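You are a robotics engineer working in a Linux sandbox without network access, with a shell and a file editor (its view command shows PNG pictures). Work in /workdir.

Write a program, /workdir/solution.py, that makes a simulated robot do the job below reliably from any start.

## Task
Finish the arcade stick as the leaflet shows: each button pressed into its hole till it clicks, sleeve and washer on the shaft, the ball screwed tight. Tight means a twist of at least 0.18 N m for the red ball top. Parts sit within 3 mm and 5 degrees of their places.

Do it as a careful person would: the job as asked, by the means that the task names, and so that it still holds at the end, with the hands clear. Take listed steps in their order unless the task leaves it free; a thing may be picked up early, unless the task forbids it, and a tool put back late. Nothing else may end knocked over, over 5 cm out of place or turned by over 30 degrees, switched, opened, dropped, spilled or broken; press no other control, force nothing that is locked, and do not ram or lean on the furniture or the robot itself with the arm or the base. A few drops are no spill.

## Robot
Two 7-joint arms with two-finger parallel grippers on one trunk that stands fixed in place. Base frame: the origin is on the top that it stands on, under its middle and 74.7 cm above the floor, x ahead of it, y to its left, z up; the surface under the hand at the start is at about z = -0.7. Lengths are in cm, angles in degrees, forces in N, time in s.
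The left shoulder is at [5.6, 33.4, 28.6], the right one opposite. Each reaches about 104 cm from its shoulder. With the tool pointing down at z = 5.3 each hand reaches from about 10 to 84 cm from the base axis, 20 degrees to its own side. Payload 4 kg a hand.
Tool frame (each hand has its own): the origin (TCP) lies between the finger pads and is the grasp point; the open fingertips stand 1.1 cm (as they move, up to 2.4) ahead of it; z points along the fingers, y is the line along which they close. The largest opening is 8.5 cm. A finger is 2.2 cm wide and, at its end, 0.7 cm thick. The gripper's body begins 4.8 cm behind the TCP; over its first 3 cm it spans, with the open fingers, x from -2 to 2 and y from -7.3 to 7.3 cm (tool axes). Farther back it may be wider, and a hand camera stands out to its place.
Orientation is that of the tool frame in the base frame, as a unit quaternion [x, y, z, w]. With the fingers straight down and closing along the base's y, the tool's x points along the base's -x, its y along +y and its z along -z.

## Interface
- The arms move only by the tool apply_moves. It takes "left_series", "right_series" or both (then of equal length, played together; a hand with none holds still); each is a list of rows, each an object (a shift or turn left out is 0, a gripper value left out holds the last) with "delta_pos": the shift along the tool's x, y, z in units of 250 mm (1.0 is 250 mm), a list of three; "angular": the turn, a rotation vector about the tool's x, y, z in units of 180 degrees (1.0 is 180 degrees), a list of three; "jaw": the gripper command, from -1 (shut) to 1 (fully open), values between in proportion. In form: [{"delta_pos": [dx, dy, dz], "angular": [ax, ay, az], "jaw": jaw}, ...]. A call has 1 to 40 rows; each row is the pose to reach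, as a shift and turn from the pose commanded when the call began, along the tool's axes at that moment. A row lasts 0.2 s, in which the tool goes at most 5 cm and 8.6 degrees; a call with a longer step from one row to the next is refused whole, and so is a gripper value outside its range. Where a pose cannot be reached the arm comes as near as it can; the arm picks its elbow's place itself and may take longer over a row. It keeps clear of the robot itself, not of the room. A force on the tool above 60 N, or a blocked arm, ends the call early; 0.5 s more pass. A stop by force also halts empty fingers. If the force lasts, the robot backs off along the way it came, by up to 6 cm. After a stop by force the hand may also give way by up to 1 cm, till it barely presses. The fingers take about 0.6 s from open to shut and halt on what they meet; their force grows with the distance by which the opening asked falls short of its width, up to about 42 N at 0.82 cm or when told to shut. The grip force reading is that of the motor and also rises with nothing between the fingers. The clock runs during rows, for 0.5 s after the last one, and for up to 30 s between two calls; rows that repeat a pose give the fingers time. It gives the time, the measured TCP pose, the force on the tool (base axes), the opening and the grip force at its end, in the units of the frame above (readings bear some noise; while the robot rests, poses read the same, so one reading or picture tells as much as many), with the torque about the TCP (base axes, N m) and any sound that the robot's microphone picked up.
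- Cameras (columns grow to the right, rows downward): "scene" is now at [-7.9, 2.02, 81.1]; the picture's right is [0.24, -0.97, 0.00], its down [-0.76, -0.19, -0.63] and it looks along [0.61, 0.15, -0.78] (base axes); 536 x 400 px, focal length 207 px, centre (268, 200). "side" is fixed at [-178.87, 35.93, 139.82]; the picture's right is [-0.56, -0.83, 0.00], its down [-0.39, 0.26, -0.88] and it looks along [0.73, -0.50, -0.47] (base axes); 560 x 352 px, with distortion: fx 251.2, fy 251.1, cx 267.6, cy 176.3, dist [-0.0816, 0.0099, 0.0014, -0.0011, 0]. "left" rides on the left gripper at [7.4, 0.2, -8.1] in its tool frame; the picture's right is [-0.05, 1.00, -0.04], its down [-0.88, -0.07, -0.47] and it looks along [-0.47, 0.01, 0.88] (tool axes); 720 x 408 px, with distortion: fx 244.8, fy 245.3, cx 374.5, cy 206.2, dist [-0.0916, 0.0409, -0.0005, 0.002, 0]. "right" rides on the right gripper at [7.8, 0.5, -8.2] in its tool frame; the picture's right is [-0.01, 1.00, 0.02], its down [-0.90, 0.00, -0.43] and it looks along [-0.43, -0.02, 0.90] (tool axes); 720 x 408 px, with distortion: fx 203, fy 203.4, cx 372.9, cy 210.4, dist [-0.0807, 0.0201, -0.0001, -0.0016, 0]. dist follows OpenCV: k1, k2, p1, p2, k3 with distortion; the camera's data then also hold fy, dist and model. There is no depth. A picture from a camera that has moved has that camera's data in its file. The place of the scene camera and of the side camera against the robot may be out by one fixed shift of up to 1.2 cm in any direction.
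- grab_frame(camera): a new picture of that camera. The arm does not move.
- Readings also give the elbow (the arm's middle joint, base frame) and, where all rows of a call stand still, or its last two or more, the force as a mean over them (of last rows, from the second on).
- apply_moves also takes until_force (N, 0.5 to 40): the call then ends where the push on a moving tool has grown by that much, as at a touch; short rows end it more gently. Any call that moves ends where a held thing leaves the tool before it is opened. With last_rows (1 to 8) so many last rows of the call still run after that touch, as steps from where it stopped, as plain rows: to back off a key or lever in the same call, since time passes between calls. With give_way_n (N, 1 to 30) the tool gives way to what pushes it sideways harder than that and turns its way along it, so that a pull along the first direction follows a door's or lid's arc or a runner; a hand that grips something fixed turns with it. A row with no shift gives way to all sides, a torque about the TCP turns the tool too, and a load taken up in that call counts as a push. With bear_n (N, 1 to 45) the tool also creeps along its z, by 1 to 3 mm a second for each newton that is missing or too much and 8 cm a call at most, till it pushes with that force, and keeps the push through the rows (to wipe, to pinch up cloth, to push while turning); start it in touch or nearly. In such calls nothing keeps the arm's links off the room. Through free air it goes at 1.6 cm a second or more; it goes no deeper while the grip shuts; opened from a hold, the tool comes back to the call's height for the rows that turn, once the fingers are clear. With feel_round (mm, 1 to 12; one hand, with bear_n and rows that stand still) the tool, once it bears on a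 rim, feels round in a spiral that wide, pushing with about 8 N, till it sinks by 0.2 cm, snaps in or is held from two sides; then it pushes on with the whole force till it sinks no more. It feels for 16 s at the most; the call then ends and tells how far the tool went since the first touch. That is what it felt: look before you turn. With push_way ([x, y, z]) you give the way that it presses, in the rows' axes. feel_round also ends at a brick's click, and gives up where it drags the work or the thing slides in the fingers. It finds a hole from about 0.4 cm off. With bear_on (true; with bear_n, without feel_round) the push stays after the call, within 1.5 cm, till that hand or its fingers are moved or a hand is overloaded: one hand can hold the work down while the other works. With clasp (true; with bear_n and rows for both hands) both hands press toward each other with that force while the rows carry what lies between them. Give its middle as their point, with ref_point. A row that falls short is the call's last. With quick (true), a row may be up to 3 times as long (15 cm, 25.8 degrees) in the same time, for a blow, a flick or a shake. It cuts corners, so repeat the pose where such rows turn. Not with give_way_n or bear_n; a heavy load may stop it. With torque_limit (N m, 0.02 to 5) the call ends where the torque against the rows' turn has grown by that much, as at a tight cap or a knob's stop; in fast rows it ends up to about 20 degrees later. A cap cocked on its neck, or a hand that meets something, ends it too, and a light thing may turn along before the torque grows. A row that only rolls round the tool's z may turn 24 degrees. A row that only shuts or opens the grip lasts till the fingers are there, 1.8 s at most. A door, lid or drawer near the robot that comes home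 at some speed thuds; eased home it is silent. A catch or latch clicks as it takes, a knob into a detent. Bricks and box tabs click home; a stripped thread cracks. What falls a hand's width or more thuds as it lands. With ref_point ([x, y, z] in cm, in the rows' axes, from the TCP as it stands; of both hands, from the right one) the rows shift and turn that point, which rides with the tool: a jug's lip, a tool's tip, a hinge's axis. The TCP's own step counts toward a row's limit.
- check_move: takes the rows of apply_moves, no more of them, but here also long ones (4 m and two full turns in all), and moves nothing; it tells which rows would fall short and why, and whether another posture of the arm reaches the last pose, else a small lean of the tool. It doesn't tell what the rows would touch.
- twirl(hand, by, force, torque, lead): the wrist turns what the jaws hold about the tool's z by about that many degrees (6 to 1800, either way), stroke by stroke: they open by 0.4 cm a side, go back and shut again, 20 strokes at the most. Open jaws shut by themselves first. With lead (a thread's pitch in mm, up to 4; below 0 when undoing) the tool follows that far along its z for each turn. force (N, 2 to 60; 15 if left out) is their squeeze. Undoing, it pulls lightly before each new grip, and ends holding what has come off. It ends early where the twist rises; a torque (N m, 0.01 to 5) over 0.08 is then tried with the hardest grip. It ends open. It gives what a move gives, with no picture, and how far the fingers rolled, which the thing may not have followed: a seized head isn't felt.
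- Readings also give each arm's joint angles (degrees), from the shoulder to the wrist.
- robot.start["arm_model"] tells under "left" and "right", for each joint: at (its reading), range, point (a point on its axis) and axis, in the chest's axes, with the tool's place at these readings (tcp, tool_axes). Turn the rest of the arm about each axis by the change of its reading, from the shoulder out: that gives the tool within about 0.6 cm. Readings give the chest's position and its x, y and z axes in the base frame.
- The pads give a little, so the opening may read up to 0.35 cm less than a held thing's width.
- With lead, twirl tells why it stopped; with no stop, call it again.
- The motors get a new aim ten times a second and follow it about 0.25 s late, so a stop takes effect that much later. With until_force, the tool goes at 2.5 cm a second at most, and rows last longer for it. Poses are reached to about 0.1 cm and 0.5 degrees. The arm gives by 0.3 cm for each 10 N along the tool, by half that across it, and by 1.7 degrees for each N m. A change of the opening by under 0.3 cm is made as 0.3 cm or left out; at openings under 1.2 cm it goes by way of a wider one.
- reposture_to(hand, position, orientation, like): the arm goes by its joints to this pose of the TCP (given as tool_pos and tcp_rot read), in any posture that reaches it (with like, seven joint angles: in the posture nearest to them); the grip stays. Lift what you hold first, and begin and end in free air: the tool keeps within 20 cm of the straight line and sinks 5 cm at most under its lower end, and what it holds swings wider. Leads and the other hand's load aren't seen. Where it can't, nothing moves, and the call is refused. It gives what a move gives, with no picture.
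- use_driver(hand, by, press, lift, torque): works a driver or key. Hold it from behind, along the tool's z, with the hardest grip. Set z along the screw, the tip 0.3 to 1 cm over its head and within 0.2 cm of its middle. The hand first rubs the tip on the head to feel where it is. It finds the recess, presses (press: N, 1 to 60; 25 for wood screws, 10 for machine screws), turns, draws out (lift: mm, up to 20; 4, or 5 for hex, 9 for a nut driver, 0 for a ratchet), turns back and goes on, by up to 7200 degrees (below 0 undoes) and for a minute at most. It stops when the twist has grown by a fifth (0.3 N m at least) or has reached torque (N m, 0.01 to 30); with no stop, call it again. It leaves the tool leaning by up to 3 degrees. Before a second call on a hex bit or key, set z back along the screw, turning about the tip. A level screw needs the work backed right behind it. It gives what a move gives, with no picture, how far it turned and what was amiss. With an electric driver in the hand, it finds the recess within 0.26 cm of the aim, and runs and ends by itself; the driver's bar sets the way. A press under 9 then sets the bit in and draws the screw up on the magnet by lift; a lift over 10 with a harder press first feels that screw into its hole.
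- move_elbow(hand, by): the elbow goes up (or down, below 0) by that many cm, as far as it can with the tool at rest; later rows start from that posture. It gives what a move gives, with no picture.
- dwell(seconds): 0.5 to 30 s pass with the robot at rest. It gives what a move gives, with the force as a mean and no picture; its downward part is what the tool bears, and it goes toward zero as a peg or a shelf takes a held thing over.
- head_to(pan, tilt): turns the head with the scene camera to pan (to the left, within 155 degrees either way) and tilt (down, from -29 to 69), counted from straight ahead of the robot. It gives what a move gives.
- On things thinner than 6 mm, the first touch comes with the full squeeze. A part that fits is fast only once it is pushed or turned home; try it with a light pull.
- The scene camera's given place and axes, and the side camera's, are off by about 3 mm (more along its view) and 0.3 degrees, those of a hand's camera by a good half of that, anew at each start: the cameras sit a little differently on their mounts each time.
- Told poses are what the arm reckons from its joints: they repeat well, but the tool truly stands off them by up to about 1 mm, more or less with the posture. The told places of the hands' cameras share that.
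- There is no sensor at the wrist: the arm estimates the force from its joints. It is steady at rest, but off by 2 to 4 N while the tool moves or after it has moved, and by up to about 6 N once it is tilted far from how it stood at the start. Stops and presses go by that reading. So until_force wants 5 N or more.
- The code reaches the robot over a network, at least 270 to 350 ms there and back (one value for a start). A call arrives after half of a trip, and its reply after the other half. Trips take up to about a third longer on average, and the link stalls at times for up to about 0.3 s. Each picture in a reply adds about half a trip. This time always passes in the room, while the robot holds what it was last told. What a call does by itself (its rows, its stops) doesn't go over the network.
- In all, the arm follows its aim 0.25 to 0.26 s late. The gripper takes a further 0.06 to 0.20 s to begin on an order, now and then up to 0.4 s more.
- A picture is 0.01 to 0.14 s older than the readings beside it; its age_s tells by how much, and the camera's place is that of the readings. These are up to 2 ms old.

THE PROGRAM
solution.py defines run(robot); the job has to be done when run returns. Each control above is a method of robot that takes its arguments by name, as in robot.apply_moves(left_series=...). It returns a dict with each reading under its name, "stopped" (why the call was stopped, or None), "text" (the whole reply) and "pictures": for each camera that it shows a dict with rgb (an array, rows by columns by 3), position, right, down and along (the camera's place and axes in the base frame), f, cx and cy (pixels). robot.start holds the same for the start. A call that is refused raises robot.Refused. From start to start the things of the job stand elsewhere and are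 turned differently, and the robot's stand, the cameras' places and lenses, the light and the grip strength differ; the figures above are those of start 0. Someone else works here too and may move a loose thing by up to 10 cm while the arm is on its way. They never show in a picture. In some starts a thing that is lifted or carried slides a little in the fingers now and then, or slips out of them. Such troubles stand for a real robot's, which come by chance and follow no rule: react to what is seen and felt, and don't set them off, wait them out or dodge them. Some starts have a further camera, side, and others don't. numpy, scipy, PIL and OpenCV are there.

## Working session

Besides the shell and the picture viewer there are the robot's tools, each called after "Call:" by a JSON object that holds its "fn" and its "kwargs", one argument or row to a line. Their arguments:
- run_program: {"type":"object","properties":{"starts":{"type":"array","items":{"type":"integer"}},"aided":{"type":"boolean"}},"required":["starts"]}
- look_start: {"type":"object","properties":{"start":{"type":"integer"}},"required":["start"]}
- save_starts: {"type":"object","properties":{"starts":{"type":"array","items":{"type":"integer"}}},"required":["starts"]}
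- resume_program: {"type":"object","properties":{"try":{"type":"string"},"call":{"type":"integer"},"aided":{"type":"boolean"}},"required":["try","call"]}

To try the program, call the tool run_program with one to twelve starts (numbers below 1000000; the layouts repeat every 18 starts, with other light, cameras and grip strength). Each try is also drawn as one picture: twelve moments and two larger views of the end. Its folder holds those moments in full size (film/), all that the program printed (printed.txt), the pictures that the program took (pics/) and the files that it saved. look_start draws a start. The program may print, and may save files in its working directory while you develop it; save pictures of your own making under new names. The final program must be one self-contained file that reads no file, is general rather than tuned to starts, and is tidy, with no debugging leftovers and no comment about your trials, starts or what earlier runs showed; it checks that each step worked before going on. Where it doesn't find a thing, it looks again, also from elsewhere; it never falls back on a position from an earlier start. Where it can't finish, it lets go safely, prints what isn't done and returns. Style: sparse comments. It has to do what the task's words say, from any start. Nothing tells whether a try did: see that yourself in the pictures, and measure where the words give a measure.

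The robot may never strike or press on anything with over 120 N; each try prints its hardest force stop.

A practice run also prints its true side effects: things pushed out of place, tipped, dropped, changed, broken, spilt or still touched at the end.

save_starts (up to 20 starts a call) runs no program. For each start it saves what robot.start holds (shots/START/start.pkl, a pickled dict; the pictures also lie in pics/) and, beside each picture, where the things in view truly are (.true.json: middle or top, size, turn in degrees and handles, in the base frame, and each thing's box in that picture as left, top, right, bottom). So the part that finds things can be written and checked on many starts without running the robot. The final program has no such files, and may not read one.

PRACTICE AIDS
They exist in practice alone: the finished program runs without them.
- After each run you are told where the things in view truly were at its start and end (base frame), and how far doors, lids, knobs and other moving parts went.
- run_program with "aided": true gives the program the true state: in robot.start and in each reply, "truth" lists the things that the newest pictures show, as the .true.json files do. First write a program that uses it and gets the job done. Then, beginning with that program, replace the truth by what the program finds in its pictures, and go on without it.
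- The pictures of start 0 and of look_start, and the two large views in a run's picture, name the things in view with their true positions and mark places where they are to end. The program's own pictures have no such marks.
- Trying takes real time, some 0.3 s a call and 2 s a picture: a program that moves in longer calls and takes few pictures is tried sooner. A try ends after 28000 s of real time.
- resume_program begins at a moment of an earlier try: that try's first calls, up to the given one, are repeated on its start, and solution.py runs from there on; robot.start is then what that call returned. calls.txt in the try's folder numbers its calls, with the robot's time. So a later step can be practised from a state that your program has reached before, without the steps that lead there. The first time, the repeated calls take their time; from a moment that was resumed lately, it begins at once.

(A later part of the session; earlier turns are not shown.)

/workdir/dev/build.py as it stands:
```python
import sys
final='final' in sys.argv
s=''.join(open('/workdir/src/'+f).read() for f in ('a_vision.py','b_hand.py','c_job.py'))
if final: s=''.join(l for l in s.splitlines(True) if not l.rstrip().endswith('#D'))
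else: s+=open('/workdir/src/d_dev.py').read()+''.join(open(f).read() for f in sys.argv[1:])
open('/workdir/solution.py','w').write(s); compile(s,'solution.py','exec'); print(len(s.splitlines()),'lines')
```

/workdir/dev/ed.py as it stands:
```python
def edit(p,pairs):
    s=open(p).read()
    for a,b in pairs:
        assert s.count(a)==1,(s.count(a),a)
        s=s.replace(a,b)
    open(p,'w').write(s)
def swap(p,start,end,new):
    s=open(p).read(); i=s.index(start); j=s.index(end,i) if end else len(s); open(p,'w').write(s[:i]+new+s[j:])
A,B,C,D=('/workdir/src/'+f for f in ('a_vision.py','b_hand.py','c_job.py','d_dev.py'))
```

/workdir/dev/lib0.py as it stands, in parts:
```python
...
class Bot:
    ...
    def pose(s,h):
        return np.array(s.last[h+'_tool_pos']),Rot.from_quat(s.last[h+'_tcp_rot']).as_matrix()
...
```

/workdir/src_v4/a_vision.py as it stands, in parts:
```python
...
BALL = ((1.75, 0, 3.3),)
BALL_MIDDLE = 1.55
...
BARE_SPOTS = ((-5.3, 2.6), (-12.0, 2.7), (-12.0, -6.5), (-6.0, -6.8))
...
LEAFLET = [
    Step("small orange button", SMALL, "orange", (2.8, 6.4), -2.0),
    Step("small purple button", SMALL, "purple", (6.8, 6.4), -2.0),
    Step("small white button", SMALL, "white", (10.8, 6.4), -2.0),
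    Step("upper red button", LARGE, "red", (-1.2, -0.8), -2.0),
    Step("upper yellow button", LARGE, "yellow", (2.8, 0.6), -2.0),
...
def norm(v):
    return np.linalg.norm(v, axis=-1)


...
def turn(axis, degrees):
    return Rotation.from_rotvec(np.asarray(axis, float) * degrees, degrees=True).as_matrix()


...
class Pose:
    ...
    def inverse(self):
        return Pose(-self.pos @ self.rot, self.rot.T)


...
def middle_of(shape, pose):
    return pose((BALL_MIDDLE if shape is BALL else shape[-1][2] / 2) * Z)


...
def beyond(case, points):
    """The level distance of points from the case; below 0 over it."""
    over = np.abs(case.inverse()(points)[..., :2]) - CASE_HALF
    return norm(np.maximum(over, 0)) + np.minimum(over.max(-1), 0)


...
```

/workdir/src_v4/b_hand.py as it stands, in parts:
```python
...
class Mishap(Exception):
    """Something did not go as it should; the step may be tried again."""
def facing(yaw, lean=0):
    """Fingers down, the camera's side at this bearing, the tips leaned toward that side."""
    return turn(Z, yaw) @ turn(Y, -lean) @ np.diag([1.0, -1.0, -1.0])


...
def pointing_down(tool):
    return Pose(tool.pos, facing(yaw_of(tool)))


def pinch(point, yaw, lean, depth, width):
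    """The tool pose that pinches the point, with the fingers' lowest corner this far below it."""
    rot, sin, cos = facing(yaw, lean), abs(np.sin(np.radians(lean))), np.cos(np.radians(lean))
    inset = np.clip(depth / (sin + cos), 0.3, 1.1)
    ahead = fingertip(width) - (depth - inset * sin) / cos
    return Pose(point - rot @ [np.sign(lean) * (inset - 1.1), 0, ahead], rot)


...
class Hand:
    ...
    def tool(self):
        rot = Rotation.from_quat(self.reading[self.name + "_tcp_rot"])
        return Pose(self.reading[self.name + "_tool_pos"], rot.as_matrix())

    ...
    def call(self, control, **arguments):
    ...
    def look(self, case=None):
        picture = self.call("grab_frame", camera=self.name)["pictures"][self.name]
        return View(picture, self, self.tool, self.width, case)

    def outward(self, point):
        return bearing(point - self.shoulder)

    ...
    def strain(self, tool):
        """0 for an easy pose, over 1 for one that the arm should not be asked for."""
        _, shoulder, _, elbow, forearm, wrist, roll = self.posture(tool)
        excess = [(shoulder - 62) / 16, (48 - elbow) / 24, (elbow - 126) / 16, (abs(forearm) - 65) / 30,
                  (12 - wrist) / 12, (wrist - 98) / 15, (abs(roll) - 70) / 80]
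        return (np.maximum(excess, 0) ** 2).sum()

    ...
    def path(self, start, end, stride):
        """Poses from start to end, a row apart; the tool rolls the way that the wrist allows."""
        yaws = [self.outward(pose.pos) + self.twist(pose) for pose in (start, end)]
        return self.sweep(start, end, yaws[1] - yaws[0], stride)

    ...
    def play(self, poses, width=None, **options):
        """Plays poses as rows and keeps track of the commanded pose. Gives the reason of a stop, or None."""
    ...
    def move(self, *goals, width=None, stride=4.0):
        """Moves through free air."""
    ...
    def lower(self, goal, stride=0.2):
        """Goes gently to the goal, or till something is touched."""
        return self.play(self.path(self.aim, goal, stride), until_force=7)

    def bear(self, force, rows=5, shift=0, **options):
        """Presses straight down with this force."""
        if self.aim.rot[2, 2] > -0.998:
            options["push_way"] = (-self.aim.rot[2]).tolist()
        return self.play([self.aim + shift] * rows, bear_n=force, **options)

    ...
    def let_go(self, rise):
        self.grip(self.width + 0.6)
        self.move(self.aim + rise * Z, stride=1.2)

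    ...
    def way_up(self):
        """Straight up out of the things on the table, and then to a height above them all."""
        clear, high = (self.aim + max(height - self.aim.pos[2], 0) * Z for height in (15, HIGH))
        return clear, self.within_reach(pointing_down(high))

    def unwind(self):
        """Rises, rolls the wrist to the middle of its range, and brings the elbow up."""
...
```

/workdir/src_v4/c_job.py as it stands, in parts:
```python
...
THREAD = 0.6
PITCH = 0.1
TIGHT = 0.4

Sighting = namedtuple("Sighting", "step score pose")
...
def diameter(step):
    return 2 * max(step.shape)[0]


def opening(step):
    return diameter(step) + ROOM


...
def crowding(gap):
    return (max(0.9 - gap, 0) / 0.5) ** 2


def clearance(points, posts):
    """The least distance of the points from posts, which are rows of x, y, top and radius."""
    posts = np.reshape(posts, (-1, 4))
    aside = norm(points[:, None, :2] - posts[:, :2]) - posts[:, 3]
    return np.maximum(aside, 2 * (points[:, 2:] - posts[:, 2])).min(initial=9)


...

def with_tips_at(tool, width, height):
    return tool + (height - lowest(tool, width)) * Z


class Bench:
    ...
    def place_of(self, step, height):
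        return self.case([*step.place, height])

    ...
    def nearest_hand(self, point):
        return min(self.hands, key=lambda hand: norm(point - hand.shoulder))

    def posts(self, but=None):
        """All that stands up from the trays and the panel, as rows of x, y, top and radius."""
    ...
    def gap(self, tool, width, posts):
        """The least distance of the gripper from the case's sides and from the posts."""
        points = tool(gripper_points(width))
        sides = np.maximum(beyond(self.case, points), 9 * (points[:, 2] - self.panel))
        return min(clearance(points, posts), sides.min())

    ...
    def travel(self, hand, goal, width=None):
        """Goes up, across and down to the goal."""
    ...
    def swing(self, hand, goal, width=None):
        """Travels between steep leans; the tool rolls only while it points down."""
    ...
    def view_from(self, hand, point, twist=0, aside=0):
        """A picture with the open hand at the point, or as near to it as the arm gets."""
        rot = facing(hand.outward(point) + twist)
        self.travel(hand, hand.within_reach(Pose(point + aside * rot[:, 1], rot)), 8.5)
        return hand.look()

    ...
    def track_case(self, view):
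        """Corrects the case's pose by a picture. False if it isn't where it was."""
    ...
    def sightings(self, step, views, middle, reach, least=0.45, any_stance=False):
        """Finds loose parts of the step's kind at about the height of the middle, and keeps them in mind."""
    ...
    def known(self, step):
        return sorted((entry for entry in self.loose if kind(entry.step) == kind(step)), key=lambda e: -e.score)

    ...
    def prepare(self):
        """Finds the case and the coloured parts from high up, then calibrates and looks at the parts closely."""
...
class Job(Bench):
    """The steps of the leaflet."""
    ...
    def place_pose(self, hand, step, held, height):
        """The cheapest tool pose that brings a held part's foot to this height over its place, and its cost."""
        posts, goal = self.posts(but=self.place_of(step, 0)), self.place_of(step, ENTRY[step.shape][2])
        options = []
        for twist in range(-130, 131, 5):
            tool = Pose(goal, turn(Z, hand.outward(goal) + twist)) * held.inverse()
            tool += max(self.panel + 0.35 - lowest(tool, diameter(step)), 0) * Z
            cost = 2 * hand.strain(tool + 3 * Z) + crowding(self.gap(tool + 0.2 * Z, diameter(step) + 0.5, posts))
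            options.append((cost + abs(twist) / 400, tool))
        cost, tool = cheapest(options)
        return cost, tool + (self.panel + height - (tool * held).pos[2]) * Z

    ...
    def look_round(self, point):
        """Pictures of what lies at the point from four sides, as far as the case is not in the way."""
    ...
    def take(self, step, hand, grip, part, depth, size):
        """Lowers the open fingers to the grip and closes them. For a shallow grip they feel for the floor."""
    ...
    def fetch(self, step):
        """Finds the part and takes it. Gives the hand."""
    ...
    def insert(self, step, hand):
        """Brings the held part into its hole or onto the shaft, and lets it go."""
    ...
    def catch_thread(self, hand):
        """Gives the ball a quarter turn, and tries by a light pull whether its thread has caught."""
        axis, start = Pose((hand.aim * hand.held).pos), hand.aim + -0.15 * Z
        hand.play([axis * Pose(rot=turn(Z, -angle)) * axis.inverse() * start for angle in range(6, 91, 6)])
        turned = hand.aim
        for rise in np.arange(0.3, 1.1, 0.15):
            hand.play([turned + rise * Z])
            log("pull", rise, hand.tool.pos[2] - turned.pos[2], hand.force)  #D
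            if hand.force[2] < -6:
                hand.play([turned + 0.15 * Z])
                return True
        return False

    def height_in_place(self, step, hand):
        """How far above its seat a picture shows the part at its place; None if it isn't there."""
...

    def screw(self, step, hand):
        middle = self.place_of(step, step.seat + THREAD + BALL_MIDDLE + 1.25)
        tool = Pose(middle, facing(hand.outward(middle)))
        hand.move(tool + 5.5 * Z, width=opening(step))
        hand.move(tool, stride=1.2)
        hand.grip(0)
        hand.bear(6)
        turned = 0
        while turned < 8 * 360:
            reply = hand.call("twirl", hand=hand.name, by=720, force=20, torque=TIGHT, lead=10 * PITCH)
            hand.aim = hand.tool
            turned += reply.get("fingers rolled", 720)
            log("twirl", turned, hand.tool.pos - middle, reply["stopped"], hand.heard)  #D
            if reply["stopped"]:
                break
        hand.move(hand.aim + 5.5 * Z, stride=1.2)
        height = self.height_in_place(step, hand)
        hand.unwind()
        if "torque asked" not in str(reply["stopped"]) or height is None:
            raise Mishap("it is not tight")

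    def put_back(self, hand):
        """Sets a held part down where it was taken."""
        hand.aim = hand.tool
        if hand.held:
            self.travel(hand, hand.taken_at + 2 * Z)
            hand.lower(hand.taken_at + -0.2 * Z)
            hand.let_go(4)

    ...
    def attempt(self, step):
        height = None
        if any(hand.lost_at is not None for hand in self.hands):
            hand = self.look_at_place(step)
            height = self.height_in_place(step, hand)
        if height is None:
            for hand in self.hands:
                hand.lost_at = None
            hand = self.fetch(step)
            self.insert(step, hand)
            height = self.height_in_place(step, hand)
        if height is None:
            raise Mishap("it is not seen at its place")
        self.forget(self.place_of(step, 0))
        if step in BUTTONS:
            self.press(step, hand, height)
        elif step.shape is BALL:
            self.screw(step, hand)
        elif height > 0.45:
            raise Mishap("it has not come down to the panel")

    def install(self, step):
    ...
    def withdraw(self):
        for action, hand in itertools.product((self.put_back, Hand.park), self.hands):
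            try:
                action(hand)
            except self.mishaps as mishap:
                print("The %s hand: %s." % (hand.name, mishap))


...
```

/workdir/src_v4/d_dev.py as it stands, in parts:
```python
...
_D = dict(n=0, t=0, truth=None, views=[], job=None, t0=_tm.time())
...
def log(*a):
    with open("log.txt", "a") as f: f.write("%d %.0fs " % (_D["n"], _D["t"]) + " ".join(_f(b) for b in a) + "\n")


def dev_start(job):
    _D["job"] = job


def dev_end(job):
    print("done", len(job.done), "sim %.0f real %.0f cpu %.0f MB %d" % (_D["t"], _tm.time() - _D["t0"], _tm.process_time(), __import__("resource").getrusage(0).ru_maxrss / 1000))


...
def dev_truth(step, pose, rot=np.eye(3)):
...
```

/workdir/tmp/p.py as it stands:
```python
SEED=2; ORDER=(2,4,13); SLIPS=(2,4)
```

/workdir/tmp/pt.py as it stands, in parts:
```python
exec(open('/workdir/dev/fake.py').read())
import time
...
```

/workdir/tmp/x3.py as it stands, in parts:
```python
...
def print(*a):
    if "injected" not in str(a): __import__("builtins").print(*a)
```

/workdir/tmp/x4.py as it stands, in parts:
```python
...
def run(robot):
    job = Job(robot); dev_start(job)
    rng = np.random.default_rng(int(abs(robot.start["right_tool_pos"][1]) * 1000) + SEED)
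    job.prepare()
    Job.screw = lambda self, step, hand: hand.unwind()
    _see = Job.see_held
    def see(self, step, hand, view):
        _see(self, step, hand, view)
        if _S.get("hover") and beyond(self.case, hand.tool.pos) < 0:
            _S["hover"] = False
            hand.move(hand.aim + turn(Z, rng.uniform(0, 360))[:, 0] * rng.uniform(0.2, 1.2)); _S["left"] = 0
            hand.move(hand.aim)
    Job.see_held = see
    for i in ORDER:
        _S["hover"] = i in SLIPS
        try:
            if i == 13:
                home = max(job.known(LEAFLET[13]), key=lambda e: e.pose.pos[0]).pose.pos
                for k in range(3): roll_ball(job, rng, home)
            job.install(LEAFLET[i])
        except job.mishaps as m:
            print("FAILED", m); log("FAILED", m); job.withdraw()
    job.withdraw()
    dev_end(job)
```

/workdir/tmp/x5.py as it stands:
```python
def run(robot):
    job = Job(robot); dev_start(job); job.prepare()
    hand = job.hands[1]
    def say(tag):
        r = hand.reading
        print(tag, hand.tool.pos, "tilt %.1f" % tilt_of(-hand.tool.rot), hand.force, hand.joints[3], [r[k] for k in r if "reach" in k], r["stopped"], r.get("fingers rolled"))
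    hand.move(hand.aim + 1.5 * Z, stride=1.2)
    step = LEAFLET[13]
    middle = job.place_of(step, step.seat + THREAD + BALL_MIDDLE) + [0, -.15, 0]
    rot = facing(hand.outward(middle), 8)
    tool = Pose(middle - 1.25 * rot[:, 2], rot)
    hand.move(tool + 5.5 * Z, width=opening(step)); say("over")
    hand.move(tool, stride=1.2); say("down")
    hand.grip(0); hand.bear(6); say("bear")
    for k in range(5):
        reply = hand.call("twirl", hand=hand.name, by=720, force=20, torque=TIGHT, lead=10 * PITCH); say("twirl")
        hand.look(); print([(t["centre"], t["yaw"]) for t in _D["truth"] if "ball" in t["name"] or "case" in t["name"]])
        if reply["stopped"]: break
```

Call:
{"fn": "resume_program", "kwargs": {
  "try": "024_start62",
  "call": 380,
  "aided": true
}}

```text
start 62: the program ran to its end; ended at 905 s after 11 calls; force stops 0; side effects: none; picture: runs/026_start62/film.png
truly, at the start (base frame, cm): arcade stick case middle [56.1, 3.6, 3.5], turned 140.0 degrees; shaft sleeve middle [71.7, -26.6, 1.3], turned -98.0 degrees; dust washer middle [76.7, -23.4, 0.5], turned -39.0 degrees; large red button middle [36.2, 23.9, 1.3], turned -18.0 degrees; large yellow button middle [33.3, 6.2, 1.3], turned 78.0 degrees; large green button middle [38.6, 18.5, 1.3], turned -151.0 degrees; large blue button middle [30.2, 20.8, 1.3], turned -29.0 degrees; large white button middle [37.5, 12.5, 1.3], turned 126.0 degrees; large red button middle [21.8, 5.4, 1.3], turned 56.0 degrees; large yellow button middle [29.5, 2.9, 1.3], turned -147.0 degrees; large green button middle [27.6, 12.9, 1.3], turned 36.0 degrees; small orange button middle [72.4, -19.5, 1.3], turned 10.0 degrees; small purple button middle [66.6, -22.9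, 1.3], turned 78.0 degrees; small white button middle [77.6, -10.8, 1.3], turned -104.0 degrees; red ball top middle [81.8, -20.5, 1.3], turned 164.0 degrees; button tray middle [31.3, 13.4, -0.4], turned 143.0 degrees
truly, at the end (base frame, cm): arcade stick case middle [62.9, 5.4, 3.5], turned 141.0 degrees; shaft sleeve middle [71.2, 1.0, 5.3], turned -75.0 degrees; dust washer middle [71.2, 1.1, 3.7], turned -70.0 degrees; large red button middle [64.3, 5.3, 3.3], turned -91.0 degrees; large yellow button middle [59.9, 12.6, 3.3], turned 41.0 degrees; large green button middle [57.2, 9.2, 3.3], turned -155.0 degrees; large blue button middle [54.5, 12.2, 3.3], turned -12.0 degrees; large white button middle [67.0, 8.6, 3.3], turned -168.0 degrees; large red button middle [63.0, 10.0, 3.3], turned -165.0 degrees; large yellow button middle [60.3, 6.7, 3.3], turned -168.0 degrees; large green button middle [57.2, 15.6, 3.3], turned -4.0 degrees; small orange button middle [56.7, 2.2, 3.3], turned 39.0 degrees; small purple button middle [53.6, 4.7, 3.3], turned 62.0 degrees; small white button middle [50.5, 7.3, 3.3], turned -142.0 degrees; red ball top middle [71.1, 1.0, 8.6], turned 179.0 degrees; stick parts tray middle [74.5, -20.3, 0.0], turned 123.0 degrees
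over [71.12  0.89 16.06] tilt 7.8 [ 1.4  0.2 -0.6] 27.1 [] None None
down [70.94  1.06 10.35] tilt 8.1 [-0.6  0.  -0.3] 35.8 [] None None
bear [70.97  1.   10.35] tilt 8.1 [-4.3 -3.9  6. ] 35.8 [] None None
twirl [70.96  1.01 10.09] tilt 8.1 [-0.6 -1.3 -0.3] 35.7 [] None 720.0
[([62.9, 5.4, 3.5], 141.0), ([71.1, 1.0, 9.0], 106.0)]
twirl [70.97  1.02  9.78] tilt 8.0 [ 0.3 -0.3 -0.5] 35.7 [] None 720.0
[([62.9, 5.4, 3.5], 141.0), ([71.1, 1.0, 8.8], 106.0)]
twirl [71.02  0.97  9.44] tilt 8.7 [-0.2  0.5 -0.9] 37.8 [] the twist at the wrist rose to the torque asked for 645.0
[([62.9, 5.4, 3.5], 141.0), ([71.1, 1.0, 8.6], 179.0)]
```

```bash
cd /workdir && cat > tmp/e.py <<'E'
import sys; sys.path.insert(0,'/workdir/dev')
from ed import *
swap(C,'    def screw(self','    def put_back','''    def screw(self, step):
        """Turns the ball till it is tight. The tool leans only where the arm would not reach it otherwise."""
        def grip(lean):
            middle = self.place_of(step, step.seat + THREAD + BALL_MIDDLE)
            return Pose(middle, facing(hand.outward(middle), lean)) * Pose(-1.25 * Z)
        hand = self.nearest_hand(self.place_of(step, 0))
        lean = min((0, 4, 8, 12), key=lambda lean: max(hand.strain(grip(lean) + 5.5 * Z), 1))
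        self.travel(hand, grip(lean) + 5.5 * Z, opening(step))
        self.track_case(hand.look())
        hand.move(grip(lean) + 4 * Z, grip(lean), stride=1.2)
        hand.grip(0)
        hand.bear(6)
        stopped, turned = None, 0
        while not stopped and turned < 8 * 360:
            reply = hand.call("twirl", hand=hand.name, by=720, force=20, torque=TIGHT, lead=10 * PITCH)
            stopped, turned, hand.aim = reply["stopped"], turned + max(reply.get("fingers rolled", 0), 180), hand.tool
            log("twirl", lean, turned, hand.tool.pos - grip(lean).pos, reply["stopped"], hand.heard)  #D
        hand.move(hand.aim + 5.5 * Z, stride=1.2)
        height = self.height_in_place(step, hand)
        hand.unwind()
        if "torque asked" not in str(stopped) or height is None:
            raise Mishap("it is not tight")

''')
edit(C,[('self.screw(step, hand)','self.screw(step)'),
('''            cost = 2 * hand.strain(tool + 3 * Z) + crowding(self.gap(tool + 0.2 * Z, diameter(step) + 0.5, posts))
''','''            cost = 2 * hand.strain(tool + 3 * Z) + crowding(self.gap(tool + 0.2 * Z, diameter(step) + 0.5, posts))
            if step.shape is BALL:
                cost += hand.strain(turned_about(tool, goal, -FIRST_TURN) + 3 * Z)
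'''),
('''        axis, start = Pose((hand.aim * hand.held).pos), hand.aim + -0.15 * Z
        hand.play([axis * Pose(rot=turn(Z, -angle)) * axis.inverse() * start for angle in range(6, 91, 6)])
''','''        foot, start = (hand.aim * hand.held).pos, hand.aim + -0.15 * Z
        hand.play([turned_about(start, foot, -angle) for angle in range(6, FIRST_TURN + 1, 6)])
'''),
('''def with_tips_at(''','''def turned_about(tool, point, degrees):
    return Pose(point, turn(Z, degrees)) * (tool + -point)


def with_tips_at('''),
('PITCH = 0.1\n','PITCH = 0.1\nFIRST_TURN = 90\n')])
edit(B,[('''            if reply["stopped"]:
                return''','''            if reply["stopped"] or short:
                return''')])
E
python3 tmp/e.py && sed -i 's/Job.screw = lambda self, step, hand: hand.unwind()/Job.screw = lambda self, step: None/' tmp/x3.py tmp/x4.py && python3 dev/build.py; grep -h "twirl" runs/024*/log.txt | cut -c1-100 | head -30; cat tmp/x2.py | head -80
```

```text
1668 lines
378 757s twirl 720.00 [0.02 -0.09 -0.03] None 
379 818s twirl 1440.00 [-0.05 -0.10 -0.23] None 
380 886s twirl 2070.00 [0.04 -0.10 -0.27] the twist at the wrist rose to the torque asked for 
383 783s twirl 720.00 [0.08 -0.03 -0.01] None 
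384 843s twirl 1440.00 [0.03 -0.05 -0.15] None 
385 920s twirl 2074.00 [0.01 0.04 -0.27] the twist at the wrist rose to the torque asked for 
383 758s twirl 720.00 [-0.02 -0.08 -0.19] None 
384 818s twirl 1440.00 [0.08 -0.07 -0.27] None 
385 886s twirl 2070.00 [-0.03 -0.11 -0.34] the twist at the wrist rose to the torque asked for 
377 776s twirl 720.00 [-0.02 -0.00 -0.03] None 
378 836s twirl 1440.00 [-0.02 0.01 -0.24] None 
379 904s twirl 2072.00 [-0.10 0.02 -0.33] the twist at the wrist rose to the torque asked for 
380 773s twirl 720.00 [-0.06 -0.01 0.01] None 
381 833s twirl 1440.00 [-0.03 0.05 -0.21] None 
382 900s twirl 2079.00 [-0.01 0.06 -0.21] the twist at the wrist rose to the torque asked for 
379 776s twirl 720.00 [0.10 0.01 -0.06] None 
380 835s twirl 1440.00 [0.08 0.00 -0.16] None 
381 902s twirl 2070.00 [0.09 0.02 -0.34] the twist at the wrist rose to the torque asked for 
386 792s twirl 720.00 [0.05 -0.05 -0.11] None 
387 852s twirl 1440.00 [0.02 0.00 -0.27] None 
388 918s twirl 2079.00 [0.04 -0.05 -0.45] the twist at the wrist rose to the torque asked for 
387 752s twirl 140.00 [-0.29 -0.31 2.85] the grip shut on nothing 
402 846s twirl 311.00 [0.05 0.57 -0.14] None 
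403 906s twirl 998.00 [0.16 0.56 -0.16] None 
404 966s twirl 1718.00 [-0.05 0.70 -0.34] None 
405 1008s twirl 2114.00 [-0.10 0.59 -0.42] the twist at the wrist rose to the torque asked for 


def tip_over(job, step, spot, lean, drop=0.4, around=False):
    """Takes a part and lets it go leaning over the spot."""
    log("===== scatter", step.name)
    hand = job.fetch(step)
    if spot is None: spot = (hand.taken_at * hand.held).pos
    tool = Pose(rot=facing(hand.outward(spot) - 70 * hand.side * 0, lean))
    mid = step.shape[-1][2] / 2 * Z
    tool += spot + (max(diameter(step) / 2, mid[2]) + 0.3 + drop) * Z - (tool * hand.held)(mid)
    if step.shape is WASHER: tool += -1.2 * Z
    job.travel(hand, tool + 4 * Z); hand.lower(tool, 0.6)
    hand.grip(hand.width + 1.5); hand.move(hand.aim + 6 * Z)
    point = np.array([*spot[:2], job.table + 20])
    job.survey(hand, point)
    log("scattered", dev_truth(step, Pose(spot)))
    return hand


def run(robot):
    job = Job(robot); dev_start(job)
    job.prepare()
    L = LEAFLET
    rt = np.median([e.pose.pos for e in job.loose if e.pose.pos[1] < -5], 0); lt = np.median([e.pose.pos for e in job.loose if e.pose.pos[1] > -5], 0)
    c = job.case.pos * (1, 1, 0) + job.table * Z
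    front = np.cross(Z, unit(rt - lt))
    tip_over(job, L[0], None, 50)
    tip_over(job, L[1], c + 17 * front + 8 * unit(rt - lt), 50)
    tip_over(job, L[2], job.case([-7, 5.5, 0]), 40, 0.1)
    tip_over(job, L[7], None, 40)
    tip_over(job, L[3], None, 40)
    tip_over(job, L[11], c + 17 * front + 16 * unit(rt - lt), 45)
    tip_over(job, L[12], c + 16 * front, 0)
    hand = tip_over(job, L[13], None, 62, 0.0)
    for k in range(2):
        ball = np.array([t for t in _D["truth"] if "ball" in t["name"]][0]["centre"])
        for twist, lean, back in ((0, 0, 0), (-90, 0, 0), (90, 0, 0), (-120, 0, 3), (0, 0, 3), (120, 0, 3), (0, 45, 0)):
            rot = facing(hand.outward(ball) + twist, lean)
            job.travel(hand, hand.within_reach(Pose(ball - 6 * rot[:, 2] + back * rot[:, 0], rot)), 8.5); hand.look()
        if k: break
        grip = pinch(ball, hand.outward(ball), 8, 1.0, 3.5)
        job.travel(hand, grip + 4 * Z, 4.7); hand.lower(grip, 0.5); hand.grip(3.05)
        end = Pose(ball, facing(hand.outward(ball), 62)) * Pose(ball, grip.rot).inverse() * grip
        hand.move(grip + 2 * Z, end + 2 * Z, stride=1); hand.lower(end, 0.4); hand.let_go(5)
        job.survey(hand, ball + 19 * Z)
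        log("scattered", dev_truth(L[13], Pose(ball - 1.65 * Z)))
    dev_state(job)
    dev_end(job)
```

```bash
cd /workdir && cat > tmp/x6.py <<'E'


def true_ball(job, near):
    job.view_from(job.nearest_hand(near), near + 14 * Z)
    T = [t for t in _D["truth"] if "ball" in t["name"]][0]
    return np.array(T["centre"]), T


def scatter(job, rng, step, home):
    log("===== scatter", step.name.replace("ball", "b"))
    job.snags = []
    hand = job.fetch(step)
    hand.look(); log("RESULT", dev_truth(step, hand.tool * hand.held))
    spot0 = job.case([*BARE_SPOTS[0], diameter(step) / 2])
    if step.shape is BALL:
        for k in range(rng.integers(1, 4)):
            tool = pinch(spot0, hand.outward(spot0), 45, 0.9, 3.5)
            tool += spot0 - middle_of(BALL, tool * hand.held)
            job.swing(hand, tool + 2 * Z); hand.lower(tool + -0.4 * Z); hand.let_go(7); hand.move(pointing_down(hand.aim))
            views = job.look_round(spot0)
            part = job.sightings(step, views, [*spot0[:2], job.panel], 5, 0.5)[0].pose
            grip = pinch(middle_of(BALL, part), hand.outward(spot0), 1, 0.9, 3.5)
            job.travel(hand, grip + 3 * Z, 4.7); job.take(step, hand, grip, part, 0.9, 3.5)
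    for _ in range(99):
        spot = home + turn(Z, rng.uniform(0, 360))[:, 0] * rng.uniform(3, 10)
        if clearance(spot[None], job.posts(but=(hand.tool * hand.held).pos)) > 2.4 and beyond(job.case, spot) > 4 and norm((spot - hand.shoulder)[:2]) < 81: break
    lean = 20 if step.shape is BALL else 45
    tool = Pose(rot=facing(hand.outward(spot) + (0 if step.shape is BALL else rng.uniform(-40, 40)), lean))
    tool += spot * (1, 1, 0) + (job.table + 2.4) * Z - middle_of(step.shape, tool * hand.held)
    job.swing(hand, tool + 3 * Z); hand.lower(tool, 0.4)
    hand.grip(hand.width + 1.0); hand.move(hand.aim + 8 * Z); hand.move(*hand.way_up())
    job.upright_at = job.upright_at[:0]; job.loose.append(Sighting(step, 1.5, Pose(home)))
    for hand in job.hands: hand.lost_at = None


def run(robot):
    job = Job(robot); dev_start(job)
    rng = np.random.default_rng(int(abs(robot.start["right_tool_pos"][1]) * 1000) + SEED)
    job.prepare()
    Job.screw = lambda self, step: None
    for i in ORDER:
        try:
            home = job.known(LEAFLET[i])[0].pose.pos
            keep = job.upright_at
            scatter(job, rng, LEAFLET[i], home)
            if i != 13: job.upright_at = keep
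            job.install(LEAFLET[i])
        except job.mishaps + (IndexError,) as m:
            print("FAILED", m); log("FAILED", m); job.withdraw()
    job.withdraw()
    dev_end(job)
E
echo 'SEED=3; ORDER=(1,5,11,13)' > tmp/p.py; python3 dev/build.py tmp/x6.py tmp/p.py
```

```text
1720 lines
```

Call:
{"fn": "run_program", "kwargs": {
  "starts": [0,3,5,7,9,11,14,16],
  "aided": true
}}

```text
start 0: the program ran to its end; ended at 519 s after 234 calls; force stops 0; side effects: none; picture: runs/027_start0/film.png
truly, at the start (base frame, cm): arcade stick case middle [55.6, -3.3, 3.7], turned 135.0 degrees; shaft sleeve middle [67.6, -29.2, 1.5], turned 140.0 degrees; dust washer middle [75.3, -26.8, 0.7], turned 137.0 degrees; large red button middle [31.1, 17.8, 1.4], turned -13.0 degrees; large yellow button middle [24.7, 11.3, 1.4], turned 139.0 degrees; large green button middle [36.6, 19.8, 1.4], turned -110.0 degrees; large blue button middle [39.0, 28.5, 1.4], turned 162.0 degrees; large white button middle [39.6, 16.3, 1.4], turned -2.0 degrees; large red button middle [31.3, 6.9, 1.4], turned -4.0 degrees; large yellow button middle [36.8, 10.9, 1.4], turned -4.0 degrees; large green button middle [43.8, 19.8, 1.4], turned -151.0 degrees; small orange button middle [77.1, -15.6, 1.4], turned 78.0 degrees; small purple button middle [64.4, -21.9, 1.4], turned -38.0 degrees; small white button middle [72.3, -19.6, 1.4], turned -65.0 degrees; red ball top middle [81.0, -24.0, 1.5], turned -43.0 degrees; button tray middle [35.4, 16.2, -0.2], turned 137.0 degrees
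truly, at the end (base frame, cm): arcade stick case middle [55.6, -3.3, 3.7], turned 135.0 degrees; shaft sleeve middle [66.8, -28.4, 0.4], turned -131.0 degrees; dust washer middle [75.3, -26.8, 0.7], turned 137.0 degrees; large red button middle [31.1, 17.8, 1.4], turned -13.0 degrees; large yellow button middle [24.7, 11.3, 1.4], turned 139.0 degrees; large green button middle [44.0, 23.5, 1.4], turned 113.0 degrees; large blue button middle [39.0, 28.5, 1.4], turned 162.0 degrees; large white button middle [39.6, 16.3, 1.4], turned -2.0 degrees; large red button middle [31.3, 6.9, 1.4], turned -4.0 degrees; large yellow button middle [36.8, 10.9, 1.4], turned -4.0 degrees; large green button middle [50.4, 1.1, 3.5], turned 111.0 degrees; small orange button middle [77.1, -15.6, 1.4], turned 78.0 degrees; small purple button middle [46.3, -3.0, 3.5], turned -176.0 degrees; small white button middle [72.3, -19.6, 1.4], turned -65.0 degrees; red ball top middle [83.6, -24.1, 1.5], turned -89.0 degrees; arcade stick leaflet middle [32.5, -27.6, 12.5], turned 147.0 degrees
The upper green button: the fingers met something beside it.
FAILED stopped in row 5 (right hand): the arm was blocked (forearm on something outside); the commanded pose is now the measured one
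The right hand: stopped in row 1 (right hand): the arm was blocked (forearm on something outside); the commanded pose is now the measured one.
FAILED the fingers met something beside it
done 2 sim 519 real 480 cpu 37 MB 199

start 3: the program ran to its end; ended at 991 s after 459 calls; force stops 0; side effects: none; picture: runs/027_start3/film.png
truly, at the start (base frame, cm): arcade stick case middle [50.6, -4.0, 3.4], turned 41.0 degrees; shaft sleeve middle [57.1, -32.5, 1.2], turned 130.0 degrees; dust washer middle [65.4, -26.4, 0.5], turned 116.0 degrees; large red button middle [22.6, 11.2, 1.2], turned 174.0 degrees; large yellow button middle [39.7, 24.4, 1.2], turned 83.0 degrees; large green button middle [27.1, 17.4, 1.2], turned 3.0 degrees; large blue button middle [34.8, 16.9, 1.2], turned 164.0 degrees; large white button middle [30.1, 22.3, 1.2], turned 14.0 degrees; large red button middle [26.7, 3.9, 1.2], turned 83.0 degrees; large yellow button middle [48.9, 19.1, 0.7], turned 47.0 degrees; large green button middle [30.1, 12.5, 1.2], turned -10.0 degrees; small orange button middle [54.8, -23.1, 1.2], turned 1.0 degrees; small purple button middle [64.7, -15.1, 1.2], turned 128.0 degrees; small white button middle [61.7, -20.3, 1.2], turned -46.0 degrees; red ball top middle [69.9, -20.4, 1.2], turned -4.0 degrees; arcade stick leaflet middle [24.7, -22.5, 12.3], turned 123.0 degrees
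truly, at the end (base frame, cm): arcade stick case middle [50.5, -4.0, 3.4], turned 41.0 degrees; shaft sleeve middle [44.7, -11.4, 5.2], turned -28.0 degrees; dust washer middle [65.4, -26.4, 0.5], turned 116.0 degrees; large red button middle [21.8, 11.4, 1.2], turned 158.0 degrees; large yellow button middle [39.7, 24.4, 1.2], turned 83.0 degrees; large green button middle [55.3, 0.8, 3.2], turned -65.0 degrees; large blue button middle [34.8, 16.9, 1.2], turned 164.0 degrees; large white button middle [30.1, 22.3, 1.2], turned 14.0 degrees; large red button middle [26.7, 3.7, 1.2], turned 79.0 degrees; large yellow button middle [48.9, 19.1, 0.7], turned 47.0 degrees; large green button middle [24.3, 6.7, 1.3], turned -104.0 degrees; small orange button middle [54.8, -23.1, 1.2], turned 1.0 degrees; small purple button middle [51.5, 5.2, 3.2], turned 134.0 degrees; small white button middle [62.3, -20.0, 1.2], turned -39.0 degrees; red ball top middle [44.8, -11.4, 9.1], turned -159.0 degrees; teal t-shirt middle [71.9, -57.1, 3.4], its own corners (two of the hem, then the upper outer ends) [[78.5, -50.4, -0.7], [72.3, -59.1, -0.8], [69.6, -42.1, 0.2], [81.0, -57.1, -0.9]], the middle of its top edge [61.5, -61.9, -0.5], 12% lying open
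done 4 sim 991 real 862 cpu 49 MB 227

start 5: the program ran to its end; ended at 1228 s after 545 calls; force stops 0; side effects: none; picture: runs/027_start5/film.png
truly, at the start (base frame, cm): arcade stick case middle [54.5, -1.8, 4.1], turned -34.0 degrees; shaft sleeve middle [70.4, -32.9, 1.9], turned -98.0 degrees; dust washer middle [76.0, -24.9, 1.1], turned -38.0 degrees; large red button middle [24.9, 7.6, 1.9], turned -3.0 degrees; large yellow button middle [37.7, 12.0, 1.9], turned 128.0 degrees; large green button middle [27.1, 12.3, 1.9], turned -146.0 degrees; large blue button middle [42.5, 26.7, 1.4], turned 120.0 degrees; large white button middle [37.1, 21.1, 1.9], turned -16.0 degrees; large red button middle [28.7, 4.1, 1.9], turned 5.0 degrees; large yellow button middle [30.6, 19.1, 1.9], turned -65.0 degrees; large green button middle [34.1, 6.8, 1.9], turned 52.0 degrees; small orange button middle [68.4, -21.5, 1.9], turned -174.0 degrees; small purple button middle [63.4, -26.5, 1.9], turned -10.0 degrees; small white button middle [74.8, -12.4, 1.9], turned -24.0 degrees; red ball top middle [80.7, -20.5, 1.9], turned -139.0 degrees; arcade stick leaflet middle [34.1, -24.7, 13.0], turned 143.0 degrees
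truly, at the end (base frame, cm): arcade stick case middle [54.5, -1.8, 4.1], turned -34.0 degrees; shaft sleeve middle [45.9, 1.8, 5.9], turned -120.0 degrees; dust washer middle [76.0, -24.9, 1.1], turned -38.0 degrees; large red button middle [24.9, 7.6, 1.9], turned -3.0 degrees; large yellow button middle [37.7, 12.0, 1.9], turned 128.0 degrees; large green button middle [60.5, -5.1, 3.9], turned -108.0 degrees; large blue button middle [42.5, 26.7, 1.4], turned 120.0 degrees; large white button middle [37.1, 21.1, 1.9], turned -16.0 degrees; large red button middle [28.7, 4.1, 1.9], turned 5.0 degrees; large yellow button middle [30.6, 19.1, 1.9], turned -65.0 degrees; large green button middle [38.1, -7.5, 1.3], turned -121.0 degrees; small orange button middle [68.4, -21.5, 1.9], turned -174.0 degrees; small purple button middle [63.7, -0.3, 3.9], turned -134.0 degrees; small white button middle [74.8, -12.4, 1.9], turned -24.0 degrees; red ball top middle [45.9, 1.8, 9.8], turned -106.0 degrees; arcade stick leaflet middle [34.1, -24.7, 13.0], turned 143.0 degrees
done 4 sim 1228 real 1066 cpu 51 MB 229

start 7: the program ran to its end; ended at 1631 s after 776 calls; force stops 1, the hardest at 60 N; side effects: none; picture: runs/027_start7/film.png
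truly, at the start (base frame, cm): arcade stick case middle [45.6, -5.4, 3.5], turned 139.0 degrees; shaft sleeve middle [66.6, -31.8, 1.3], turned 111.0 degrees; dust washer middle [71.9, -24.6, 0.6], turned 119.0 degrees; large red button middle [24.6, 17.9, 1.3], turned -132.0 degrees; large yellow button middle [33.1, 10.1, 1.3], turned 6.0 degrees; large green button middle [32.1, 20.7, 1.3], turned -119.0 degrees; large blue button middle [27.4, 6.0, 1.3], turned -152.0 degrees; large white button middle [21.5, 12.3, 1.3], turned -80.0 degrees; large red button middle [37.9, 21.2, 1.3], turned 166.0 degrees; large yellow button middle [36.3, 16.4, 1.3], turned 173.0 degrees; large green button middle [34.9, 25.4, 1.3], turned 95.0 degrees; small orange button middle [59.4, -25.9, 1.3], turned 82.0 degrees; small purple button middle [70.5, -13.7, 1.3], turned -120.0 degrees; small white button middle [66.7, -21.7, 1.3], turned 47.0 degrees; red ball top middle [75.5, -16.5, 1.3], turned 57.0 degrees; arcade stick leaflet middle [27.9, -24.3, 12.4], turned 133.0 degrees
truly, at the end (base frame, cm): arcade stick case middle [45.4, -5.5, 3.5], turned 138.0 degrees; shaft sleeve middle [53.6, -10.3, 5.3], turned 8.0 degrees; dust washer middle [71.9, -24.6, 0.6], turned 119.0 degrees; large red button middle [24.6, 17.9, 1.3], turned -132.0 degrees; large yellow button middle [33.1, 10.1, 1.3], turned 6.0 degrees; large green button middle [40.5, 18.6, 1.3], turned -77.0 degrees; large blue button middle [27.4, 6.0, 1.3], turned -152.0 degrees; large white button middle [21.5, 12.3, 1.3], turned -80.0 degrees; large red button middle [36.3, 21.9, 1.3], turned 165.0 degrees; large yellow button middle [36.1, 16.4, 1.3], turned 173.0 degrees; large green button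 middle [40.0, -1.5, 3.3], turned 102.0 degrees; small orange button middle [59.4, -25.9, 1.3], turned 82.0 degrees; small purple button middle [36.1, -5.8, 3.3], turned -173.0 degrees; small white button middle [66.7, -21.6, 1.3], turned 47.0 degrees; red ball top middle [53.5, -10.3, 9.3], turned -114.0 degrees
The upper green button: the fingers met something beside it.
The ball top: it would not stand up.
The ball top: it is not seen at its place.
done 4 sim 1631 real 1389 cpu 61 MB 227

start 9: the program ran to its end; ended at 2425 s after 969 calls; force stops 0; side effects: none; picture: runs/027_start9/film.png
truly, at the start (base frame, cm): arcade stick case middle [48.6, 9.4, 3.6], turned 141.0 degrees; shaft sleeve middle [59.5, -24.2, 1.4], turned -99.0 degrees; dust washer middle [67.2, -18.2, 0.6], turned 152.0 degrees; large red button middle [19.4, 22.4, 1.3], turned -10.0 degrees; large yellow button middle [12.6, 19.0, 1.3], turned -77.0 degrees; large green button middle [33.3, 24.4, 1.3], turned 24.0 degrees; large blue button middle [26.8, 33.5, 1.3], turned -145.0 degrees; large white button middle [24.6, 27.1, 1.3], turned 41.0 degrees; large red button middle [17.2, 13.8, 1.3], turned 139.0 degrees; large yellow button middle [27.8, 19.7, 1.3], turned 166.0 degrees; large green button middle [24.1, 17.0, 1.3], turned -79.0 degrees; small orange button middle [55.0, -15.7, 1.3], turned -28.0 degrees; small purple button middle [70.2, -10.5, 1.3], turned 27.0 degrees; small white button middle [62.4, -13.9, 1.3], turned 49.0 degrees; red ball top middle [73.8, -16.3, 1.3], turned 31.0 degrees; arcade stick leaflet middle [22.9, -19.3, 12.4], turned 134.0 degrees
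truly, at the end (base frame, cm): arcade stick case middle [45.8, 4.0, 3.6], turned 138.0 degrees; shaft sleeve middle [53.9, -0.7, 5.4], turned -90.0 degrees; dust washer middle [67.2, -18.2, 0.6], turned 152.0 degrees; large red button middle [19.4, 22.4, 1.3], turned -10.0 degrees; large yellow button middle [12.6, 19.0, 1.3], turned -77.0 degrees; large green button middle [33.3, 24.4, 1.3], turned 24.0 degrees; large blue button middle [26.8, 33.5, 1.3], turned -145.0 degrees; large white button middle [24.6, 27.1, 1.3], turned 41.0 degrees; large red button middle [16.3, 14.4, 1.3], turned 137.0 degrees; large yellow button middle [27.8, 19.7, 1.3], turned 166.0 degrees; large green button middle [40.3, 8.1, 3.3], turned -95.0 degrees; small orange button middle [55.0, -15.7, 1.3], turned -28.0 degrees; small purple button middle [67.2, -6.6, 1.0], turned -46.0 degrees; small white button middle [62.4, -13.9, 1.3], turned 49.0 degrees; red ball top middle [53.9, -0.8, 9.3], turned 132.0 degrees
The small purple button: it is nowhere to be seen.
The small purple button: it is nowhere to be seen.
The small purple button: it is nowhere to be seen.
The small purple button: it is nowhere to be seen.
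The small purple button: it is nowhere to be seen.
FAILED the small purple button could not be fitted
The sleeve: it is nowhere to be seen.
The ball top: the fingers met something beside it.
done 3 sim 2425 real 2033 cpu 277 MB 225

start 11: the program ran to its end; ended at 1062 s after 490 calls; force stops 0; side effects: none; picture: runs/027_start11/film.png
truly, at the start (base frame, cm): arcade stick case middle [42.5, -0.2, 4.2], turned 133.0 degrees; shaft sleeve middle [59.6, -24.5, 2.0], turned -121.0 degrees; dust washer middle [68.0, -19.4, 1.3], turned -46.0 degrees; large red button middle [16.1, 9.6, 2.0], turned 121.0 degrees; large yellow button middle [27.8, 20.0, 2.0], turned 39.0 degrees; large green button middle [23.8, 22.8, 2.0], turned -65.0 degrees; large blue button middle [40.1, 26.3, 1.5], turned -30.0 degrees; large white button middle [18.4, 18.3, 2.0], turned -39.0 degrees; large red button middle [25.7, 11.8, 2.0], turned -34.0 degrees; large yellow button middle [31.1, 32.8, 1.5], turned 176.0 degrees; large green button middle [21.1, 5.4, 2.0], turned 81.0 degrees; small orange button middle [70.7, -7.5, 2.0], turned 19.0 degrees; small purple button middle [65.0, -14.1, 2.0], turned -60.0 degrees; small white button middle [59.2, -15.8, 2.0], turned -114.0 degrees; red ball top middle [74.2, -13.0, 2.0], turned 58.0 degrees; arcade stick leaflet middle [24.4, -21.5, 13.1], turned 153.0 degrees
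truly, at the end (base frame, cm): arcade stick case middle [42.5, -0.2, 4.2], turned 133.0 degrees; shaft sleeve middle [59.6, -24.3, 2.0], turned -120.0 degrees; dust washer middle [68.0, -19.0, 1.3], turned -44.0 degrees; large red button middle [16.1, 9.6, 2.0], turned 121.0 degrees; large yellow button middle [27.8, 20.0, 2.0], turned 39.0 degrees; large green button middle [37.5, 4.3, 4.0], turned -118.0 degrees; large blue button middle [40.1, 26.3, 1.5], turned -30.0 degrees; large white button middle [18.4, 18.3, 2.0], turned -39.0 degrees; large red button middle [25.7, 11.8, 2.0], turned -34.0 degrees; large yellow button middle [31.1, 32.8, 1.5], turned 176.0 degrees; large green button middle [-7.4, 16.3, 1.5], turned 178.0 degrees; small orange button middle [70.4, -7.1, 2.0], turned 20.0 degrees; small purple button middle [33.2, 0.4, 4.0], turned -27.0 degrees; small white button middle [59.1, -15.6, 2.0], turned -113.0 degrees; red ball top middle [50.1, -5.7, 9.9], turned -103.0 degrees
FAILED list index out of range
done 3 sim 1062 real 904 cpu 43 MB 227

start 14: the program ran to its end; ended at 1282 s after 569 calls; force stops 0; side effects: none; picture: runs/027_start14/film.png
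truly, at the start (base frame, cm): arcade stick case middle [50.3, -6.1, 3.6], turned -45.0 degrees; shaft sleeve middle [66.5, -31.2, 1.3], turned 33.0 degrees; dust washer middle [73.4, -27.1, 0.6], turned -57.0 degrees; large red button middle [29.4, 16.4, 1.3], turned 45.0 degrees; large yellow button middle [35.5, 18.9, 1.3], turned -173.0 degrees; large green button middle [24.5, 10.9, 1.3], turned 167.0 degrees; large blue button middle [47.4, 23.2, 0.8], turned 120.0 degrees; large white button middle [33.9, 7.1, 1.3], turned -19.0 degrees; large red button middle [37.3, 11.3, 1.3], turned -10.0 degrees; large yellow button middle [28.3, 4.1, 1.3], turned -9.0 degrees; large green button middle [40.7, 20.6, 1.3], turned 37.0 degrees; small orange button middle [60.3, -26.2, 1.3], turned 3.0 degrees; small purple button middle [74.0, -18.7, 1.3], turned 80.0 degrees; small white button middle [69.0, -18.3, 1.3], turned 6.0 degrees; red ball top middle [78.0, -23.8, 1.3], turned 115.0 degrees; arcade stick leaflet middle [30.9, -23.9, 12.4], turned 130.0 degrees
truly, at the end (base frame, cm): arcade stick case middle [50.3, -6.1, 3.6], turned -46.0 degrees; shaft sleeve middle [66.4, -31.1, 1.3], turned 24.0 degrees; dust washer middle [73.4, -27.1, 0.6], turned -57.0 degrees; large red button middle [29.4, 16.4, 1.3], turned 45.0 degrees; large yellow button middle [35.5, 18.9, 1.3], turned -173.0 degrees; large green button middle [55.5, -10.5, 3.3], turned -171.0 degrees; large blue button middle [47.4, 23.2, 0.8], turned 120.0 degrees; large white button middle [33.9, 7.1, 1.3], turned -19.0 degrees; large red button middle [37.3, 11.3, 1.3], turned -10.0 degrees; large yellow button middle [28.3, 4.1, 1.3], turned -9.0 degrees; large green button middle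 [40.7, 20.6, 1.3], turned 37.0 degrees; small orange button middle [60.3, -26.2, 1.3], turned 3.0 degrees; small purple button middle [59.6, -6.5, 3.3], turned -98.0 degrees; small white button middle [69.0, -18.3, 1.3], turned 6.0 degrees; red ball top middle [42.6, -0.8, 9.3], turned -38.0 degrees
FAILED stopped in row 5 (right hand): the arm was blocked (forearm on something outside); the commanded pose is now the measured one
done 3 sim 1281 real 1064 cpu 44 MB 226

start 16: the program ran to its end; ended at 3072 s after 1267 calls; force stops 0; side effects: none; picture: runs/027_start16/film.png
truly, at the start (base frame, cm): arcade stick case middle [43.0, -0.9, 4.2], turned 53.0 degrees; shaft sleeve middle [63.3, -27.8, 2.0], turned 122.0 degrees; dust washer middle [66.4, -22.7, 1.2], turned -47.0 degrees; large red button middle [15.7, 20.3, 1.9], turned 121.0 degrees; large yellow button middle [25.0, 30.6, 1.9], turned -80.0 degrees; large green button middle [13.5, 14.3, 1.9], turned 118.0 degrees; large blue button middle [28.7, 20.3, 1.9], turned 157.0 degrees; large white button middle [20.2, 21.5, 1.9], turned -4.0 degrees; large red button middle [19.7, 10.2, 1.9], turned 10.0 degrees; large yellow button middle [40.1, 20.1, 1.4], turned 6.0 degrees; large green button middle [25.1, 13.5, 1.9], turned 97.0 degrees; small orange button middle [65.9, -12.3, 1.9], turned 133.0 degrees; small purple button middle [53.2, -24.2, 1.9], turned -7.0 degrees; small white button middle [60.4, -16.8, 1.9], turned 146.0 degrees; red ball top middle [72.0, -19.3, 1.9], turned 167.0 degrees; arcade stick leaflet middle [23.5, -24.8, 13.0], turned 141.0 degrees
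truly, at the end (base frame, cm): arcade stick case middle [43.0, -0.9, 4.2], turned 53.0 degrees; shaft sleeve middle [67.9, -36.0, 0.4], turned 130.0 degrees; dust washer middle [66.4, -22.7, 1.2], turned -47.0 degrees; large red button middle [15.7, 20.3, 1.9], turned 121.0 degrees; large yellow button middle [25.0, 30.6, 1.9], turned -80.0 degrees; large green button middle [46.5, 4.9, 3.9], turned 10.0 degrees; large blue button middle [28.7, 20.3, 1.9], turned 157.0 degrees; large white button middle [20.2, 21.5, 1.9], turned -4.0 degrees; large red button middle [19.7, 10.2, 1.9], turned 10.0 degrees; large yellow button middle [40.1, 20.1, 1.4], turned 6.0 degrees; large green button middle [33.4, 7.8, 1.4], turned 157.0 degrees; small orange button middle [65.9, -12.2, 1.9], turned 133.0 degrees; small purple button middle [53.3, -24.3, 1.9], turned -7.0 degrees; small white button middle [60.4, -16.8, 1.9], turned 146.0 degrees; red ball top middle [38.9, -9.4, 9.9], turned 49.0 degrees
FAILED stopped in row 3 (right hand): the arm was blocked; the commanded pose is now the measured one
The sleeve: it is nowhere to be seen.
The sleeve: it is nowhere to be seen.
The sleeve: it is nowhere to be seen.
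The sleeve: it is nowhere to be seen.
The sleeve: it is nowhere to be seen.
FAILED the sleeve could not be fitted
done 2 sim 3071 real 2443 cpu 242 MB 226
```

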